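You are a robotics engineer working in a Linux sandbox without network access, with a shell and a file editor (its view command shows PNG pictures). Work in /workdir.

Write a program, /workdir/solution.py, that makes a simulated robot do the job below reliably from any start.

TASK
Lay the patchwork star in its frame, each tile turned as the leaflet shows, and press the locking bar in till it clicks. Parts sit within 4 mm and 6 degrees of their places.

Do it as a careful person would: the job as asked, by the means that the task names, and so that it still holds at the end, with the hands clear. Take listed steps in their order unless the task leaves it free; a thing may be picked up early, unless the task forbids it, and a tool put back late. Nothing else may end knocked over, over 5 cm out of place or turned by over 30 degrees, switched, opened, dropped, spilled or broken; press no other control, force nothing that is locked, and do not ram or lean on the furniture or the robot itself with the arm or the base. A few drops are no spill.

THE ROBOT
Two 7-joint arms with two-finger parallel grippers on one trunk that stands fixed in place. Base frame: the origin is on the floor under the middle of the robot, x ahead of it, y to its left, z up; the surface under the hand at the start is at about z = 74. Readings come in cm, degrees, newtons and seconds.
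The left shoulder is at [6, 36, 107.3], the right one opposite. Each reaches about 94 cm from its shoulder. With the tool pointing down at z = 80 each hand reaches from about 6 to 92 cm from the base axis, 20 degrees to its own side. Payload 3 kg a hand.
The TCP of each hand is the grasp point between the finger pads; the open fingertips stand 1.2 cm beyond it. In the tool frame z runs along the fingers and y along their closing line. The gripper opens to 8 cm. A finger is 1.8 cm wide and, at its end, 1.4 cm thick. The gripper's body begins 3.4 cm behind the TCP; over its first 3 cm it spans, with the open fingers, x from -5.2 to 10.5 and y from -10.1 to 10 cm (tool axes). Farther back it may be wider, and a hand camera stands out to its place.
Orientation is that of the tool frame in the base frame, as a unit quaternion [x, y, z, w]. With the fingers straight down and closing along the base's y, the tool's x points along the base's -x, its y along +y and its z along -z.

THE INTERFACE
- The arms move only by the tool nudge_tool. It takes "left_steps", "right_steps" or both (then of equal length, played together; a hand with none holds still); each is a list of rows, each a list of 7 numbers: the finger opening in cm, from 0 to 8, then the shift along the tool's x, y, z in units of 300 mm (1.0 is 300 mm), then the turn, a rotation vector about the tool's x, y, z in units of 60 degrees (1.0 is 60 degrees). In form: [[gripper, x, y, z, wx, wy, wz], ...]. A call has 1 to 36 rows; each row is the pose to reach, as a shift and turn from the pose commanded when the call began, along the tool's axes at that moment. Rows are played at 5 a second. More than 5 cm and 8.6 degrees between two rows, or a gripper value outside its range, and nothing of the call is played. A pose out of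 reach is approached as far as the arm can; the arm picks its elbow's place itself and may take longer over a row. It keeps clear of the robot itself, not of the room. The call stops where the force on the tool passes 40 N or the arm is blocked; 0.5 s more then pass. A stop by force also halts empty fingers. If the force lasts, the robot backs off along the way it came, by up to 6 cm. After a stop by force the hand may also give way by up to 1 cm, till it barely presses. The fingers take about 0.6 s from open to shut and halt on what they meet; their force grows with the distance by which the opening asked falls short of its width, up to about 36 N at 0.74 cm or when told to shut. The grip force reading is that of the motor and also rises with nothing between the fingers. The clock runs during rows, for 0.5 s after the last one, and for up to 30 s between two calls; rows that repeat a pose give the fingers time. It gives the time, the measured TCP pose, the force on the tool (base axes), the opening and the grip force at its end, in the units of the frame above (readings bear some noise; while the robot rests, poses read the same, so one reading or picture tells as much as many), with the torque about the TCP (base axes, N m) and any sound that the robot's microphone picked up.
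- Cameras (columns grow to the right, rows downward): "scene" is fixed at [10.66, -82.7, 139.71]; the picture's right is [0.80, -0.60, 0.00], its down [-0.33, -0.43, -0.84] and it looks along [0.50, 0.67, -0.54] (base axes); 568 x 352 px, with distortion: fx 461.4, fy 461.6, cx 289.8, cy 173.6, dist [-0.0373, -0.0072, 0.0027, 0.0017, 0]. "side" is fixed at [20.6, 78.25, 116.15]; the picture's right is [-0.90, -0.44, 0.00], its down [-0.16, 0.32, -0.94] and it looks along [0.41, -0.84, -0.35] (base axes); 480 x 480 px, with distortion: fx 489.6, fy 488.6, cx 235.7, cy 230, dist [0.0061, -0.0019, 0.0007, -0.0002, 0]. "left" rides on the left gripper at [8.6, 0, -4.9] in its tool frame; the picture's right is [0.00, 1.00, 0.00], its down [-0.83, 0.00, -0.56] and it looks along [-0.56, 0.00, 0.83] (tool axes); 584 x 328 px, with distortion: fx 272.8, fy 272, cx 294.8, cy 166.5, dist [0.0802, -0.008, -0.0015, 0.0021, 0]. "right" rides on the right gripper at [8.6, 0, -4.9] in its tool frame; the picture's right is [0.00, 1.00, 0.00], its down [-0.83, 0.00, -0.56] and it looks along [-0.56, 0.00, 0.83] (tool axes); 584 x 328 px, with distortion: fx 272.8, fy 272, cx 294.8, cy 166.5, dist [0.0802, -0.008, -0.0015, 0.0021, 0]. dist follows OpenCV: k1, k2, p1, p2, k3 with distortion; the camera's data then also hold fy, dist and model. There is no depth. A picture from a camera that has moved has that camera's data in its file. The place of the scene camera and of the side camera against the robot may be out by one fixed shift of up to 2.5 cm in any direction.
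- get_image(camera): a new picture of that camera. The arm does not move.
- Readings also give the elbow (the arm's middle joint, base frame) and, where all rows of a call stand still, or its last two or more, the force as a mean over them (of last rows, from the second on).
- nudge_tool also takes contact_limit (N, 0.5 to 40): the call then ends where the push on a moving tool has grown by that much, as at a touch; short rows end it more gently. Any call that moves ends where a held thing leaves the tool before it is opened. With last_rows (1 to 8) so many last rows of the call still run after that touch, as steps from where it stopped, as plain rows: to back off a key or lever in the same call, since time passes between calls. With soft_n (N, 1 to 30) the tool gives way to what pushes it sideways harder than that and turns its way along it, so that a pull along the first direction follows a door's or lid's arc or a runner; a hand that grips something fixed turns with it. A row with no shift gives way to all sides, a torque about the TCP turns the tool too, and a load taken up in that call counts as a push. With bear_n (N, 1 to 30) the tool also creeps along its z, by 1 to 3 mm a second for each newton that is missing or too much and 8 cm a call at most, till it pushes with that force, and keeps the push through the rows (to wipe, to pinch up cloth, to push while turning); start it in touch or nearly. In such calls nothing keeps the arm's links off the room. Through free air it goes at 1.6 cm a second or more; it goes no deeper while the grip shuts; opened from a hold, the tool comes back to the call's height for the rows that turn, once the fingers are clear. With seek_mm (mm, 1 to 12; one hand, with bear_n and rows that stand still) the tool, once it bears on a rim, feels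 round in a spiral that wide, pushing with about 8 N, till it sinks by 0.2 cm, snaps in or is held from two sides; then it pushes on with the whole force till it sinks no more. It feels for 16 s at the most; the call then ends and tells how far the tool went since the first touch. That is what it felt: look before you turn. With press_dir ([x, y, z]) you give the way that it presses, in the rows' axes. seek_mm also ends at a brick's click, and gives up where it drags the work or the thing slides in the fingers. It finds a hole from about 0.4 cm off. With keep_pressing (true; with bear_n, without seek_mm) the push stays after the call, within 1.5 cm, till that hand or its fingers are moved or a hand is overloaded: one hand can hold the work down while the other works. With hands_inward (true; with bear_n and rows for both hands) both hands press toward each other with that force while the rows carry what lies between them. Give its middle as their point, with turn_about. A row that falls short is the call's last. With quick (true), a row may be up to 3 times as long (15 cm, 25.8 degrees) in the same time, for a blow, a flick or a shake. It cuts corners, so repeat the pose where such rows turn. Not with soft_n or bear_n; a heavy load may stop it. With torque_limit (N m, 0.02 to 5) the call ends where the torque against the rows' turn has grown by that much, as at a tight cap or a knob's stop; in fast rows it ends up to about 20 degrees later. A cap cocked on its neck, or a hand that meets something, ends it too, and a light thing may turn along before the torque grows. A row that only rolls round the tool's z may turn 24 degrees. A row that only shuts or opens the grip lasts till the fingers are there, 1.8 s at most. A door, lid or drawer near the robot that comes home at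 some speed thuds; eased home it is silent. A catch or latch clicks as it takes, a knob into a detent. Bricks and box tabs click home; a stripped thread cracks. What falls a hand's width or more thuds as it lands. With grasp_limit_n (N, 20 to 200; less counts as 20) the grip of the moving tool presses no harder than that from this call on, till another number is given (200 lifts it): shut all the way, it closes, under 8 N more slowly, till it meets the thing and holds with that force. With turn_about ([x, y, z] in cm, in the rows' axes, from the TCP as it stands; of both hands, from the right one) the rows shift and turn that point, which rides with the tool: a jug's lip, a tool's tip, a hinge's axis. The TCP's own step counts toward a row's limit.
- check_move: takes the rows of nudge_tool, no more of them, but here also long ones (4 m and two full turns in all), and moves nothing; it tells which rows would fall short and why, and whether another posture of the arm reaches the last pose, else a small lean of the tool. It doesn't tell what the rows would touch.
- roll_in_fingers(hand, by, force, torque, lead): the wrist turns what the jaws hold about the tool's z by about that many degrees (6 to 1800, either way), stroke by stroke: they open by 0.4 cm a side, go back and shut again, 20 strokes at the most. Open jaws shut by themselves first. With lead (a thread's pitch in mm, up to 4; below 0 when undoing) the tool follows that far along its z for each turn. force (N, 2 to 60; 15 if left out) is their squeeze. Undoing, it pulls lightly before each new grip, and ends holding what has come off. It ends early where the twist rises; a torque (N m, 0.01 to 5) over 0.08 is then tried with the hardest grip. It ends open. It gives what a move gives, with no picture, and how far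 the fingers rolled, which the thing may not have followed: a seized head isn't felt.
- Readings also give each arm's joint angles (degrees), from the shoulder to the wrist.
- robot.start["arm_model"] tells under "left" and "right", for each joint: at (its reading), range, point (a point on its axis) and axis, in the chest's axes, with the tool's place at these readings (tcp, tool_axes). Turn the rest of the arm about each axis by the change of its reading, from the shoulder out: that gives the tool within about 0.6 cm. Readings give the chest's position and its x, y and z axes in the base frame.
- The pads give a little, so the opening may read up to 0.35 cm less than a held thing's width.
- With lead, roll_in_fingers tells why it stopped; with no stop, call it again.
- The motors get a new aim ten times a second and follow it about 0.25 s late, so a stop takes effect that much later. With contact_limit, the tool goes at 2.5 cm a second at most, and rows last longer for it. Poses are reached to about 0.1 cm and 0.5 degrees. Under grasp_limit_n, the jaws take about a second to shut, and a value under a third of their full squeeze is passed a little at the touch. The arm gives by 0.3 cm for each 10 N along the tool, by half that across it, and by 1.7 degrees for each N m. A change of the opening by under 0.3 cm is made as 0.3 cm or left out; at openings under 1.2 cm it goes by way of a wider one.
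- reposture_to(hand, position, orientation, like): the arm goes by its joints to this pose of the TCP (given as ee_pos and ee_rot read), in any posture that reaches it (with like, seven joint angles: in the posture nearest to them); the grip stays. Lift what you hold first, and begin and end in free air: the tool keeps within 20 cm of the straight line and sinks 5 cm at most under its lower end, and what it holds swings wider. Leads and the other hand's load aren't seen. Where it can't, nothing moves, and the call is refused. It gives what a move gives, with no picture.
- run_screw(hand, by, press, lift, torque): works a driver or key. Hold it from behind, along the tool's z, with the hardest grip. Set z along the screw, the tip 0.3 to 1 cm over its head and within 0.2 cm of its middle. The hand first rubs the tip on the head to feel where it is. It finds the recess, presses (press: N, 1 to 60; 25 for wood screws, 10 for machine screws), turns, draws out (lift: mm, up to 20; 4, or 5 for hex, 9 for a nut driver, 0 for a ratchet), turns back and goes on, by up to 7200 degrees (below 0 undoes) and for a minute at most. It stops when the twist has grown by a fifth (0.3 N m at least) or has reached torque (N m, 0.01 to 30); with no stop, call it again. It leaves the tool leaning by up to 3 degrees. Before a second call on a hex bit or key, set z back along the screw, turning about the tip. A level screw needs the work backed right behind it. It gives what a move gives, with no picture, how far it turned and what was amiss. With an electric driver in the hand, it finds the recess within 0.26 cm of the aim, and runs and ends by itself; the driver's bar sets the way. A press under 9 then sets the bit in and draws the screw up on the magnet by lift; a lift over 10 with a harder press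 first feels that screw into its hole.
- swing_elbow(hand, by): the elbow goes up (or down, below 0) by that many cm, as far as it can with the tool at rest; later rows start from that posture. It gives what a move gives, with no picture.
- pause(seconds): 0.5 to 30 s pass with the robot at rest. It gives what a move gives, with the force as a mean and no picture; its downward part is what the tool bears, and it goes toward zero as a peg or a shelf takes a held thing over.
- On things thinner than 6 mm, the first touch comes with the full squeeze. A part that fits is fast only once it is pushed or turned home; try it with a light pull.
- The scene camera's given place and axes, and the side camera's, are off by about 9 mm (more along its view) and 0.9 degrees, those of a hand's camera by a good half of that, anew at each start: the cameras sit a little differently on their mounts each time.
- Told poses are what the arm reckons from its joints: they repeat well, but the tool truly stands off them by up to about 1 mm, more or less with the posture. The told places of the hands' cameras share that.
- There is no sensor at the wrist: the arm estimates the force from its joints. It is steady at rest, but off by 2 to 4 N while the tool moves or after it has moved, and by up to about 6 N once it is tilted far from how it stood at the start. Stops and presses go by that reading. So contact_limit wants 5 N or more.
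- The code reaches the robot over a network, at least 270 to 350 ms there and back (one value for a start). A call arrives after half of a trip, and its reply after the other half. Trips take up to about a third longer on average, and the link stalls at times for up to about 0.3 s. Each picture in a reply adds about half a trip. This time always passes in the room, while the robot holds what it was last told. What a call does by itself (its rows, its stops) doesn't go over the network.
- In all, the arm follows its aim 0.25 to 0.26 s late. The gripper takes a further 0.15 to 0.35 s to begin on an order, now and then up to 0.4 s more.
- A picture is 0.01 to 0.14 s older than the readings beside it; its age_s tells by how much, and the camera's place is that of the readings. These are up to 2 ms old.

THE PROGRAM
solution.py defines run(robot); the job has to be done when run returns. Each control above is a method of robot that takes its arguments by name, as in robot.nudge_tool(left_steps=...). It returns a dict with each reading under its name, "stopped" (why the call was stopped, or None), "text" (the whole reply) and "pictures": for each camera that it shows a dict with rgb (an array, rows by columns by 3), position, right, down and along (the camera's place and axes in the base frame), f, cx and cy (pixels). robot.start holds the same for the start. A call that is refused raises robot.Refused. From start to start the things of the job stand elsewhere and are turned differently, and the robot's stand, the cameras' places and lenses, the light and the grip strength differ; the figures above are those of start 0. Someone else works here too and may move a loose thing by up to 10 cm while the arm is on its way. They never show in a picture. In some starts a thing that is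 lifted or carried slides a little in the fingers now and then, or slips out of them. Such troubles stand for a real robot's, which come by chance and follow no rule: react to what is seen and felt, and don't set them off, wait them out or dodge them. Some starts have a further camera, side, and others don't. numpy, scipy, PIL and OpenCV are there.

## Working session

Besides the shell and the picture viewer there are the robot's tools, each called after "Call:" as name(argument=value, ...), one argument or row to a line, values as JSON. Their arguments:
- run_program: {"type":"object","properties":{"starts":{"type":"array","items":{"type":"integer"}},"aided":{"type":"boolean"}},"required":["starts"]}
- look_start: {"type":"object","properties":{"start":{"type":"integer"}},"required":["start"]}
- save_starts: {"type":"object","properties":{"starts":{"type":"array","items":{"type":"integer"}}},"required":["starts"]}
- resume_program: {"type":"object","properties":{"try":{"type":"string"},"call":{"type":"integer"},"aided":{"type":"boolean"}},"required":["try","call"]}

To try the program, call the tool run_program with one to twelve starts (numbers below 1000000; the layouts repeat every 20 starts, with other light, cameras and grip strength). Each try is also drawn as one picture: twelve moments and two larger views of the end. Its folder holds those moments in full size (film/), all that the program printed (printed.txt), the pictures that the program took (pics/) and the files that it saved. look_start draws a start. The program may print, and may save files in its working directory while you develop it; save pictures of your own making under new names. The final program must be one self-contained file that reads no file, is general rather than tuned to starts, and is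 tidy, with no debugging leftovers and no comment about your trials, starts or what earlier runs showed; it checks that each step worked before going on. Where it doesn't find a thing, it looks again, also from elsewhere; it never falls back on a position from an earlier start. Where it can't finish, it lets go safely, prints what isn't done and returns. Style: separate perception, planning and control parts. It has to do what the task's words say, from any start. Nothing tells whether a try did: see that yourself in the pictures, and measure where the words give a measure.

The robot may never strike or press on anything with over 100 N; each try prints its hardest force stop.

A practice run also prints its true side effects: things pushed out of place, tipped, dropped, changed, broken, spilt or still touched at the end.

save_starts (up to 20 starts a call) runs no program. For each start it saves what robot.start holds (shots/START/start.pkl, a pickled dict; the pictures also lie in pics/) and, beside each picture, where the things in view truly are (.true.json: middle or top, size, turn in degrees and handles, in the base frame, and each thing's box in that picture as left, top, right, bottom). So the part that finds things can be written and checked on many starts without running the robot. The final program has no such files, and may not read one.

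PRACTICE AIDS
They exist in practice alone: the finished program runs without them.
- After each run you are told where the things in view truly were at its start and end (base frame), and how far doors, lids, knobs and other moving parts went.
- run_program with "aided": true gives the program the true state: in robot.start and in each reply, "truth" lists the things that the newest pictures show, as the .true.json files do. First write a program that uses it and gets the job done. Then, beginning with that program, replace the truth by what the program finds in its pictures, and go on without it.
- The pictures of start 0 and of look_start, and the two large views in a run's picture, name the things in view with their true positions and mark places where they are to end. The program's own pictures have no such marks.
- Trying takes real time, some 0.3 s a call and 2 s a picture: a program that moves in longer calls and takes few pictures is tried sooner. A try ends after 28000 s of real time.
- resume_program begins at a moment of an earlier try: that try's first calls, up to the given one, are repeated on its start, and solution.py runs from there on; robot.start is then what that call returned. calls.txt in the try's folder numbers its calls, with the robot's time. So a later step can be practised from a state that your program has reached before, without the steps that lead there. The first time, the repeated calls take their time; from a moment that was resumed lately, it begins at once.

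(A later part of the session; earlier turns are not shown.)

```bash
cd /workdir; wc -l dev/src/*; cat dev/build.sh; cat dev/src/52_tiles_plan.py
```

```text
   158 dev/src/10_geometry.py
    94 dev/src/20_things.py
   392 dev/src/30_views.py
   172 dev/src/32_tiles.py
   130 dev/src/34_frame.py
   141 dev/src/36_bar.py
    70 dev/src/37_calibration.py
   249 dev/src/38_scene.py
    90 dev/src/50_reach.py
   256 dev/src/52_tiles_plan.py
   138 dev/src/54_bar_plan.py
   115 dev/src/70_arm.py
   187 dev/src/72_workplace.py
   249 dev/src/74_tile_layer.py
   227 dev/src/76_bar_fitter.py
    17 dev/src/90_run.py
  2685 total
#!/bin/bash
# build.sh [extra files...]  -> solution.py
cd /workdir
cat dev/src/*.py "$@" | python3 -c "import sys; print(sys.stdin.read().rstrip())" > solution.py
python3 -m py_compile solution.py && wc -l solution.py
# =============================================================================
# Planning: taking, laying and setting aside tiles
# =============================================================================
HOVER = 4.5            # the hand looks from this far before it grips
TILE_GRIP_DEPTH = 1.35
RELEASE_OPENING = TILE_SIZE + 0.6
LAY_PITCH = 4.43       # a little closer than the cells, which leaves room for the last tile and the bar
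LAY_SHORT = 2.1        # a tile is set down this far before its cell, so the far finger has room
LAY_ASIDE = 0.6        # it comes down this far from its left neighbour, then slides up to it
LEAST_GAP = 0.15
DRAG_LENGTH = 5.0
LEANS = (0, 8, -8, 16, -16, 25, -25, 34)


def fingertip_drop(tool):
    """How far the lowest corner of the fingertips lies under the TCP."""
    return -FINGERTIP * tool[2, 2] + FINGER_WIDTH / 2 * abs(tool[2, 0])


def top_grip(top_z, depth, yaw, lean):
    """The tool's pose, in a thing's axes, with the fingertips `depth` under its top."""
    tool = tool_down((0, 0, 0), yaw, lean)
    return shift(z=top_z - depth + fingertip_drop(tool)) @ tool


@dataclass
class Laying:
    """The tool's poses for putting a held tile down before its cell and pushing it home."""
    above: np.ndarray
    lowering: list
    pusher: np.ndarray


def pusher_pose(frame, tool, tile_place, direction):
    """Shut fingers, turned about like the tool, that touch a tile in the frame to push it along a direction."""
    local = squared(inverse(frame) @ tool, 1, direction)
    local[:3, 3] = tile_place - (TILE_HALF[0] + FINGER_THICKNESS) * direction
    local[2, 3] = TILE_HEIGHT - 1.1 + fingertip_drop(local)
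    return frame @ local


def along_frame(frame, x=0.0, y=0.0, z=0.0):
    return shift(*(frame[:3, :3] @ (x, y, z)))


def plan_laying(scene, room, reach, cell, held, tighter=0.0):
    """How a tile that sits at `held` in the tool goes into its cell; None if it can't as it is held.

    The last tile of a row shoves the others together, so as to clear the wall, the more the tighter.
    """
    frame, seat = scene.frame, cell.pose(LAY_PITCH)
    slide_height, shove = (FRAME_WALL + 0.25, 0.08 + tighter) if cell.column == 3 else (0.35, 0.0)
    for quarter in (0, 90, 180, 270) if cell.kind == "plain" else (0,):
        down = frame @ shift(-LAY_SHORT, shove, 0.03) @ seat @ turn(Z, quarter) @ inverse(held)
        if abs(down[:3, 1] @ frame[:3, 0]) < math.cos(math.radians(5)):
            continue
        above = along_frame(frame, y=-LAY_ASIDE, z=TILE_HEIGHT + CARRY_CLEARANCE) @ down
        pusher = pusher_pose(frame, down, seat[:3, 3], X)
        behind = along_frame(frame, x=-LAY_SHORT - 0.6) @ pusher
        if (all(reach.allows(p) for p in (above, down, pusher))
                and Solids(hand_boxes(RELEASE_OPENING)).gap(room, down) > 0.1
                and Solids(hand_boxes(0)).gap(room, behind) > LEAST_GAP):
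            beside = shift(z=slide_height) @ down
            return Laying(above, [along_frame(frame, y=-LAY_ASIDE) @ beside, beside, down], pusher)
    return None


@dataclass
class Pick:
    """One way for one arm to grip a tile or the bar."""
    side: str
    thing: object
    grip: np.ndarray       # the tool's pose in the thing's axes
    opening: float = WIDE_OPEN
    cost: float = 0.0

    @property
    def tool(self):
        return self.thing.pose @ self.grip

    @property
    def hover(self):
        return self.tool @ shift(z=-HOVER)

    def assess(self, room, reach):
        """Choose the opening and rate the grip; False if the hand doesn't get there."""
        if not (reach.allows(self.tool) and reach.allows(self.hover)):
            return False
        width = 2 * abs(self.grip[:3, 1]) @ self.thing.half
        for play in (1.3, 0.7):
            self.opening = min(width + play, WIDE_OPEN)
            hand = Solids(hand_boxes(self.opening))
            gap = hand.gap(room, self.tool)
            if gap > LEAST_GAP and all(hand.gap(room, self.tool @ shift(z=-k)) > LEAST_GAP for k in (1.5, HOVER)):
                lean = math.degrees(math.acos(min(abs(self.grip[:3, 2]).max(), 1.0)))
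                self.cost = 3 * max(0.4 - gap, 0) + (1.3 - play) + lean / 25 + (180 - tilt_of(self.tool)) / 50
                return True
        return False


def flush_grips(depth=TILE_GRIP_DEPTH):
    return [top_grip(TILE_HALF[2], depth, yaw, lean) for lean in LEANS for yaw in (0, 90, 180, 270)]


def makeshift_grips(tile):
    """Shallow, upright or askew grips, good enough to move a tile to a better place."""
    levelled = inverse(tile.pose) @ level_pose(tile.pose[:3, 3], yaw_of(tile.pose))
    yield from ((grip, 0.0) for grip in flush_grips())
    yield from ((grip, 1.0) for grip in flush_grips(0.7))
    for twist in (0, 12, -12, 24, -24):
        for depth in (TILE_GRIP_DEPTH, 0.8):
            yield from ((levelled @ turn(Z, twist) @ grip, 2.0 + abs(twist) / 8 + TILE_GRIP_DEPTH - depth)
                        for grip in flush_grips(depth))


def laying_grips(scene, reaches, cell, tile):
    """The arms and grips with which a tile can be laid straight into a cell."""
    room = scene.room(without=tile)
    return [(side, grip) for side, reach in reaches.items() for grip in flush_grips()
            if plan_laying(scene, room, reach, cell, inverse(grip))]


def direct_picks(scene, reaches, cell, tiles):
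    picks = []
    usual = laying_grips(scene, reaches, cell, None)
    for tile in tiles:
        room = scene.room(without=tile)
        options = laying_grips(scene, reaches, cell, tile) if is_near_frame(scene, tile) else usual
        picks += [pick for pick in (Pick(side, tile, grip) for side, grip in options)
                  if pick.assess(room, reaches[pick.side])]
    return picks


def makeshift_picks(scene, reaches, tiles):
    picks = []
    for tile, (side, reach) in itertools.product(tiles, reaches.items()):
        room, found = scene.room(without=tile), []
        for grip, drawback in makeshift_grips(tile):
            if len(found) >= 6:
                break
            pick = Pick(side, tile, grip)
            if pick.assess(room, reach):
                pick.cost += 10.0 + drawback
                found.append(pick)
        picks += found
    return picks


def is_near_frame(scene, tile):
    x, y, _ = apply(inverse(scene.frame), tile.pose[:3, 3])
    return FRAME_NEAR - 8.0 < x < FRAME_OUTER and abs(y) < FRAME_OUTER + 1.0


def tiles_in_the_way(scene, cell):
    """Loose tiles in the frame, on it, or where the fingers work at a cell."""
    x, y, _ = cell.pose()[:3, 3]
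    zones = Solids([Box.spanning((FRAME_NEAR, FRAME_INNER), (-FRAME_INNER, FRAME_INNER), (0, 6)),
                    Box.spanning((x - 8.2, x), (y - 2.5, y + 2.5), (0.2, 6))])
    return [tile for tile in scene.loose if zones.gap(Solids([tile.box()]), scene.frame) < 0.1]


def neighbours_of(scene, tiles):
    """The loose tiles that may keep the hand from the given ones."""
    return [other for other in scene.loose if other not in tiles
            and any(np.linalg.norm((other.pose - tile.pose)[:3, 3]) < 8.0 for tile in tiles)]


def resting_places(scene, room, near, use_frame):
    """Free level spots round the frame, the nearest first."""
    disc = Solids([Box(np.eye(4), np.array([3.2, 3.2, 0.5]))])
    spots = []
    for x, y in itertools.product(np.arange(-22.0, 10.0, 1.5), np.arange(-33.0, 33.5, 1.5)):
        point = apply(scene.frame, (x, y, 0))
        ground = scene.ground(point, 3.3)
        in_front = x < 0 and abs(y) < FRAME_OUTER + 4 and x > FRAME_NEAR - 9
        if ground is not None and (use_frame or not (in_front or ground > scene.frame[2, 3] - 0.1)):
            spots.append(np.array([*point[:2], ground + TILE_HALF[2]]))
    spots.sort(key=lambda spot: np.linalg.norm(spot - near))
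    return (spot for spot in spots if disc.gap(room, shift(*spot) @ shift(z=0.6)) > 0.9)


def plan_setting_aside(scene, reaches, side, tool, held, kind, cell):
    """Tool poses that put a held tile on a free spot; given a cell, first those from where it can go there."""
    room, reach = scene.room(), reaches[side]
    hand = Solids(hand_boxes(2 * abs(held[1, :3]) @ TILE_HALF + 1.0))
    now = tool @ held
    level = level_pose(now[:3, 3], yaw_of(now))
    attitudes = [blend(level, now, share)[:3, :3] for share in (0.0, 0.5, 1.0)]
    for onward in ([laying_grips(scene, reaches, cell, None)] if cell else []) + [[]]:
        for spot in resting_places(scene, room, now[:3, 3], use_frame=bool(onward)):
            for axes, turned in itertools.product(attitudes, sorted(range(-150, 181, 30), key=abs)):
                height = abs(axes[2]) @ TILE_HALF - TILE_HALF[2] + 0.05
                down = pose(spot + height * Z, rotation(Z, turned) @ axes) @ inverse(held)
                if not (reach.allows(down, 2.0) and hand.gap(room, down) > LEAST_GAP):
                    continue
                tile = Tile(kind, level_pose(spot, yaw_of(now) + turned))
                if not onward or any(is_easy(Pick(other, tile, grip), room, reaches[other])
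                                     for other, grip in onward):
                    yield down
                    break


def is_easy(pick, room, reach):
    return reach.allows(pick.tool, 3.0) and pick.assess(room, reach) and pick.cost < 1.5


@dataclass
class Drag:
    """Shut fingers on a thing's top, and the way along which they draw it."""
    side: str
    thing: object
    tool: np.ndarray
    way: np.ndarray


def open_ways(room, thing, preferred):
    """Level ways along which a thing can slide, those that end in the open first."""
    lifted = shift(z=0.3) @ thing.pose
    body = Solids([Box(lifted, thing.half - 0.15)])
    level = abs(thing.pose[2, :3]) < 0.7
    elbow_room = Solids([Box(lifted, thing.half - 0.15 + 2.2 * level)])
    ways = [DRAG_LENGTH * rotation(Z, preferred + turned) @ X for turned in (0, 45, -45, 90, -90, 135, -135, 180)]
    free = [way for way in ways if all(body.gap(room, shift(*(k * way))) > 0 for k in (0.3, 0.6, 1.0))]
    return sorted(free, key=lambda way: elbow_room.gap(room, shift(*way)) < 0) or ways[:1]


def plan_drags(scene, reaches, things, earlier):
    """Ways to draw one of the things towards the robot; another way for each earlier drag from its place."""
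    def repeats(thing):
        return sum(separation(p, thing.pose)[0] < 1.5 for p in earlier)

    hand = Solids(hand_boxes(0.0))
    for thing in sorted(things, key=lambda thing: thing.pose[0, 3] + 2 * repeats(thing)):
        room = scene.room(without=thing)
        top = thing.pose[:3, 3] + Z * (thing.half / np.maximum(abs(thing.pose[2, :3]), 1e-6)).min()
        away = 0 if top[0] < 42 else 180
        ways = open_ways(room, thing, away + yaw_of(scene.frame))
        way = ways[repeats(thing) % len(ways)]
        sides = sorted(reaches, key=lambda side: np.linalg.norm(top - reaches[side].shoulder))
        for lean, side, yaw in itertools.product((0, -15, -30, -45), sides, (0, 180, 90, -90)):
            outward = rotation(Z, reaches[side].heading(top))
            tool = pose(top, rotation(outward @ Y, lean) @ tool_down(top, bearing(-way) + yaw)[:3, :3])
            tips = np.concatenate([box.moved(tool).corners() for box in finger_boxes(0.0)])
            lowest = tips[tips[:, 2] < tips[:, 2].min() + 0.1].mean(0)
            tool = shift(*(top - lowest)) @ tool
            stops = (tool, shift(*way) @ tool)
            if all(reaches[side].allows(p) and hand.gap(room, shift(z=0.5) @ p) > 0 for p in stops):
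                yield Drag(side, thing, tool, way)


def is_home(cell, p):
    """Whether a tile, at this pose in the frame, is far enough into its cell."""
    x, y, _ = (p - cell.pose())[:3, 3]
    return -0.25 < x < 0.5 and abs(y) < 0.6 and abs(wrap(yaw_of(p) - cell.yaw, 90)) < 4.0
```

```bash
cd /workdir; cat dev/src/74_tile_layer.py; cat dev/src/20_things.py
```

```text
# =============================================================================
# Control: laying the tiles
# =============================================================================
TILE_SQUEEZE = 3.5     # the opening asked for when a tile is gripped
MOST_TILE_MOVES, MOST_SEARCHES = 90, 15


class TileLayer:
    def __init__(self, workplace):
        self.place, self.scene = workplace, workplace.scene

    def lay_all(self):
        """Lay the whole pattern, row by row; tells whether it is seen to be complete."""
        for _ in range(MOST_TILE_MOVES):
            cell = next((cell for cell in CELLS if cell not in self.scene.laid), None)
            if cell is not None:
                self.work_at(cell)
            elif self.recount():
                return True
            if self.place.searches >= MOST_SEARCHES:
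                break
        return False

    def work_at(self, cell):
        """Move one tile for the sake of a cell; unless that fills it, see how things stand."""
        scene, lost = self.scene, False
        try:
            self.bring_tile(cell)
        except Setback as setback:
            print(f"{cell}: {setback}")
            lost = isinstance(setback, Lost)
        if cell in scene.laid:
            return
        if lost or scene.lacks_tiles():
            self.check_cell(cell)
            if cell in scene.laid:
                return
            self.place.search()
            self.look_round(scene.frame[:3, 3])
        # A missing tile may lie on the laid ones, and make those look out of place.
        if not scene.lacks_tiles() or self.place.searches % 3 == 0:
            self.recount()

    def recount(self):
        """Tells whether the laid tiles are all in place; if not, those from the first flaw on count as loose."""
        flawed = self.review()
        if flawed:
            self.scene.take_back(flawed[0])
            self.look_round(self.scene.frame[:3, 3])
        return not flawed

    def review(self):
        """Look over the laid tiles; gives the cells whose tile is no longer as the leaflet shows it."""
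        scene, middle, cells = self.scene, self.scene.frame[:3, 3], [c for c in CELLS if c in self.scene.laid]
        if not cells:
            return []
        arm = self.place.use_nearer(middle)
        view = self.place.look_at(arm, middle, 27.0, (20, 10, 0))
        if view is None:
            return []
        self.place.confirm_frame(arm, [view])
        for cell in cells:
            match = print_match(view, cell.kind, scene.frame @ scene.laid[cell]) or 0
            if match < 0.65 and not scene.is_covered(cell, view):
                del scene.laid[cell]
                self.check_cell(cell, arm)
        return [cell for cell in cells if cell not in scene.laid]

    def check_cell(self, cell, arm=None):
        """Look into a cell; gives the pose in the frame of the tile that belongs there, if it is about there."""
        scene, seat = self.scene, cell.pose(LAY_PITCH)
        middle = apply(scene.frame, seat[:3, 3])
        arm = arm or self.place.use_nearer(middle)
        view = self.place.look_at(arm, middle, 17.0)
        if view is None:
            return None
        self.place.confirm_frame(arm, [view])
        found = scene.measure_laid(view, cell, seat)
        if found is not None and is_home(cell, found):
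            scene.add_laid(cell, found)
        return found

    def choose(self, cell, tiles):
        """Ways to take one of the tiles, the best first."""
        scene, reaches = self.scene, self.place.reaches

        def cost(pick):
            return (pick.cost + 20 * self.place.tries.count(pick) + 0.5 * self.place.is_parked(pick.side)
                    - 3 * is_near_frame(scene, pick.thing) + np.linalg.norm((pick.tool - scene.frame)[:2, 3]) / 100)

        picks = direct_picks(scene, reaches, cell, [tile for tile in tiles if tile.kind == cell.kind])
        if min(map(cost, picks), default=99) > 8:
            picks += makeshift_picks(scene, reaches, tiles)
        if not picks:
            picks = makeshift_picks(scene, reaches, neighbours_of(scene, tiles))
        return sorted(picks, key=cost)

    def bring_tile(self, cell):
        """Take a tile, and lay it in the cell or else put it where it is easier to take."""
        scene = self.scene
        tiles = tiles_in_the_way(scene, cell) or [tile for tile in scene.loose if tile.kind == cell.kind]
        picks = self.choose(cell, tiles)
        if not picks:
            self.look_round(self.place.drag(tiles).pose[:3, 3])
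            return
        pick = self.place.approach(picks)
        arm, kind = self.place.arms[pick.side], pick.thing.kind
        held = self.take(arm, pick)
        wanted = kind == cell.kind and not tiles_in_the_way(scene, cell)
        direct = wanted and plan_laying(scene, scene.room(), arm.reach, cell, held) is not None
        if direct and self.lay(arm, cell, held):
            return
        self.set_aside(arm, kind, self.inspect(arm, kind, held)[0], cell if wanted and not direct else None)
        if direct:
            raise Lost("something kept the tile out of its cell")

    def take(self, arm, pick):
        """Look, grip and lift; gives the tile's pose in the tool."""
        scene, tile = self.scene, pick.thing
        self.grip(arm, pick)
        held = inverse(arm.aim) @ tile.pose
        scene.loose.remove(tile)
        arm.rise(lift_for(scene, tile))
        return self.inspect(arm, tile.kind, held)[0]

    def grip(self, arm, pick):
        scene, tile = self.scene, pick.thing
        place = tile.pose[:3, 3]
        scene.update_tiles(arm.look(), place, 9.0)
        if tile not in scene.loose:
            self.look_round(place, arm)
            raise Setback("the tile was not where it had been seen")
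        if not pick.assess(scene.room(without=tile), arm.reach) or not arm.fly([pick.hover], opening=pick.opening):
            raise Setback("seen from near, the grip had no room")
        arm.follow([pick.tool], pace=0.5, contact_limit=TOUCH)
        if separation(arm.aim, pick.tool)[0] < 0.55:
            arm.set_jaws(TILE_SQUEEZE)
            if self.is_holding(arm):
                return
        arm.set_jaws(pick.opening)
        arm.fly([pick.hover], pace=1.0)
        self.look_round(place, arm)
        raise Setback("the fingers didn't get hold of the tile")

    @staticmethod
    def is_holding(arm):
        return arm.opening == TILE_SQUEEZE and TILE_SQUEEZE + 0.35 < arm.gap < 6.6

    def check_hold(self, arm):
        if not self.is_holding(arm):
            below = arm.aim[:3, 3] * (1, 1, 0) + self.scene.tile_top_z * Z
            arm.rise(3.0)
            self.look_round(below, arm)
            raise Setback("the tile slipped out of the fingers")

    def inspect(self, arm, kind, held):
        """The held tile's pose in the tool as the camera sees it now, and that view without the tile."""
        self.check_hold(arm)
        view = arm.look()
        seen = measure_held(view, kind, held)
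        held = held if seen is None else seen
        view.hide(Box(view.tool @ held, TILE_HALF), 0.2)
        return held, view

    def look_round(self, point, arm=None):
        view = self.place.look_at(arm or self.place.use_nearer(point), point, 26.0)
        if view is not None:
            self.scene.update_tiles(view, point, 15.0)

    def lay(self, arm, cell, held):
        """Put the held tile in its cell; False, with the tile still held, if that can't be done."""
        scene, just_found = self.scene, False
        for attempt in range(4):
            laying = plan_laying(scene, scene.room(), arm.reach, cell, held)
            if laying is None or not self.place.travel(arm, laying.above, load=[Box(held, TILE_HALF)]):
                break
            held, view = self.inspect(arm, cell.kind, held)
            if scene.track_frame([view]) or just_found:
                laying = plan_laying(scene, scene.room(), arm.reach, cell, held, 0.12 * attempt)
                if laying is not None and self.lower(arm, laying):
                    self.release(arm)
                    self.push_home(arm, cell, laying.pusher)
                    return True
            just_found = self.place.find_frame(arm, [Box(held, TILE_HALF)])
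        self.check_hold(arm)
        return False

    def lower(self, arm, laying):
        """Bring the tile down beside its neighbour and slide it up to that; False if it met something."""
        low, beside, down = laying.lowering
        arm.fly([laying.above], pace=1.0)
        reached = arm.follow([low], pace=0.5, contact_limit=TOUCH)
        if reached or separation(arm.aim, low)[0] < 0.15:
            arm.follow([beside], pace=0.3, contact_limit=TOUCH)
            arm.follow([shift(z=down[2, 3] - arm.aim[2, 3]) @ arm.aim], pace=0.3, contact_limit=TOUCH)
        self.check_hold(arm)
        if arm.measured[2, 3] - down[2, 3] < 0.3 and separation(arm.aim, down)[0] < 0.5:
            return True
        arm.rise(laying.above[2, 3] - arm.aim[2, 3], pace=0.7)
        return False

    @staticmethod
    def release(arm, rise=2.2):
        arm.set_jaws(max(arm.gap + 0.7, RELEASE_OPENING))
        arm.rise(rise, pace=0.8)

    def push(self, arm, pusher, run_up):
        """Come down before a tile with shut fingers, push it to the pusher's pose and draw off."""
        frame = self.scene.frame
        before = along_frame(frame, x=-run_up) @ pusher
        arm.fly([shift(z=2.0) @ before], pace=2.0, opening=0.0)
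        if arm.follow([before], pace=0.5, rest=0, contact_limit=TOUCH):
            arm.follow([pusher], pace=0.4, rest=2, contact_limit=TOUCH)
        drawn = along_frame(frame, x=-0.4) @ arm.aim
        arm.fly([drawn, shift(z=3.0) @ drawn], pace=1.0)

    def push_home(self, arm, cell, pusher):
        """Push the tile into its cell, and look whether it lies there."""
        scene = self.scene
        in_frame, run_up = inverse(scene.frame) @ pusher, LAY_SHORT + 0.6
        for further in (0.0, 0.1, 0.25):
            if further and not self.place.travel(arm, scene.frame @ shift(x=-run_up, z=3.0) @ in_frame, 0.0):
                break
            self.push(arm, scene.frame @ shift(x=further) @ in_frame, run_up)
            if self.check_cell(cell, arm) is None or cell in scene.laid:
                break
        if cell not in scene.laid:
            raise Lost("the tile was not seen in its cell")

    def set_aside(self, arm, kind, held, cell):
        scene = self.scene
        plans = plan_setting_aside(scene, self.place.reaches, arm.side, arm.aim, held, kind, cell)
        for down in itertools.islice(plans, 6):
            above = shift(z=max(arm.aim[2, 3] - down[2, 3], 3.0)) @ down
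            if self.place.travel(arm, above, load=[Box(held, TILE_HALF)]):
                arm.follow([down], pace=0.5, contact_limit=TOUCH)
                self.check_hold(arm)
                if arm.aim[2, 3] - down[2, 3] < 0.6:
                    break
                arm.fly([above], pace=1.0)
            self.check_hold(arm)
        else:
            arm.follow([shift(z=-6.0) @ arm.aim], pace=0.5, contact_limit=TOUCH)
        rest = arm.aim @ held
        self.release(arm, rise=4.0)
        middle = rest[:3, 3] * (1, 1, 0) + (scene.ground(rest[:3, 3]) or scene.frame[2, 3]) * Z + TILE_HALF[2] * Z
        scene.loose.append(Tile(kind, level_pose(middle, yaw_of(rest))))


# =============================================================================
# The things of the job and the hand, each in its own axes
# =============================================================================
TABLE_Z = 74.0
MAT_THICKNESS, TRAY_HEIGHT, REST_HEIGHT = 1.0, 3.0, 0.8

# A tile's origin is its middle; its teal or magenta corner lies towards +x +y.
TILE_SIZE, TILE_HEIGHT = 4.4, 1.8
TILE_HALF = np.array([TILE_SIZE, TILE_SIZE, TILE_HEIGHT]) / 2
TILE_COLOURS = {"plain": ("cream", "cream"), "star": ("teal", "cream"),
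                "pinwheel": ("magenta", "yellow")}

# The leaflet's pattern, row by row from the far wall and from left to right:
# each tile's kind and the corner in which its teal or magenta half lies.
FAR_LEFT, NEAR_LEFT, NEAR_RIGHT, FAR_RIGHT = 0, 90, 180, 270
PATTERN = (
    (("plain", FAR_LEFT), ("star", NEAR_LEFT), ("star", NEAR_RIGHT), ("plain", FAR_LEFT)),
    (("star", FAR_RIGHT), ("pinwheel", NEAR_LEFT), ("pinwheel", FAR_LEFT), ("star", FAR_LEFT)),
    (("star", NEAR_RIGHT), ("pinwheel", NEAR_RIGHT), ("pinwheel", FAR_RIGHT), ("star", NEAR_LEFT)),
    (("plain", FAR_LEFT), ("star", FAR_LEFT), ("star", FAR_RIGHT), ("plain", FAR_LEFT)))

# The frame's origin is the middle of the tile field, on its floor; x points
# from the open side to the far wall.
FRAME_INNER, FRAME_OUTER, FRAME_NEAR = 8.96, 10.15, -10.75
FRAME_BASE, FRAME_WALL = 0.8, 0.88
HOLE_X, HOLE_RADIUS = -9.76, 0.44

# The bar's origin is its middle; x runs along it and the pegs point to -z.
BAR_HALF = np.array([8.88, 0.76, 0.9])
PEG_X, PEG_RADIUS, PEG_LENGTH = 6.0, 0.4, 0.6

# The leaflet's origin is the middle of its foot; it leans back towards +x.
LEAFLET_WIDTH, LEAFLET_HEIGHT, LEAFLET_LEAN = 42.0, 29.7, 18.0

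CAMERA_MOUNT = pose((8.6, 0.0, -4.9), np.array([[0.0, -0.8267, -0.5626],
                                                [1.0, 0.0, 0.0],
                                                [0.0, -0.5626, 0.8267]]))
FINGERTIP, FINGER_WIDTH, FINGER_THICKNESS, WIDE_OPEN = 1.2, 1.8, 1.4, 8.0


@dataclass(frozen=True)
class Cell:
    row: int
    column: int
    kind: str
    yaw: float

    def pose(self, pitch=FRAME_INNER / 2):
        """The tile's pose in the frame, with the rows and columns `pitch` apart."""
        first = 0.75 * FRAME_INNER
        return level_pose((first - pitch * self.row, first - pitch * self.column, TILE_HALF[2]), self.yaw)

    def __str__(self):
        return f"the {self.kind} tile of row {self.row + 1}, place {self.column + 1}"


CELLS = [Cell(i, j, *entry) for i, row in enumerate(PATTERN) for j, entry in enumerate(row)]


def frame_boxes(p):
    across, along = (-FRAME_OUTER, FRAME_OUTER), (FRAME_NEAR, FRAME_OUTER)
    wall, height = np.array([FRAME_INNER, FRAME_OUTER]), (0, FRAME_WALL)
    boxes = [Box.spanning(along, across, (-FRAME_BASE, 0)), Box.spanning(wall, across, height),
             Box.spanning(along, wall, height), Box.spanning(along, -wall, height)]
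    return [box.moved(p) for box in boxes]


def bar_seats(frame):
    """The bar's two poses when it is pressed home."""
    return [frame @ level_pose((HOLE_X, 0, BAR_HALF[2]), yaw) for yaw in (90, -90)]


def leaflet_boxes(p):
    sheet = Box.spanning((0, 0.4), (-LEAFLET_WIDTH / 2, LEAFLET_WIDTH / 2), (0, LEAFLET_HEIGHT))
    stand = Box.spanning((3.0, 16.0), (-LEAFLET_WIDTH / 2, LEAFLET_WIDTH / 2), (0, 9.0))
    return [sheet.moved(p @ turn(Y, LEAFLET_LEAN)), stand.moved(p)]


def finger_boxes(gap):
    boxes = []
    for side in (-1, 1):
        inner = side * gap / 2
        boxes.append(Box.spanning((-0.9, 0.9), (inner, inner + side * 1.4), (-0.9, FINGERTIP)))
        boxes.append(Box.spanning((-1.1, 1.1), (inner, inner + side * 2.7), (-3.4, -0.9)))
    return boxes


def hand_boxes(gap):
    return finger_boxes(gap) + [
        Box.spanning((-3.2, 3.2), (-10.3, 10.3), (-10.0, -3.2)),
        Box.spanning((-5.4, 10.7), (-2.8, 2.8), (-10.0, -3.2)),
        Box.spanning((-6.5, 6.5), (-6.5, 6.5), (-30.0, -10.0))]
```

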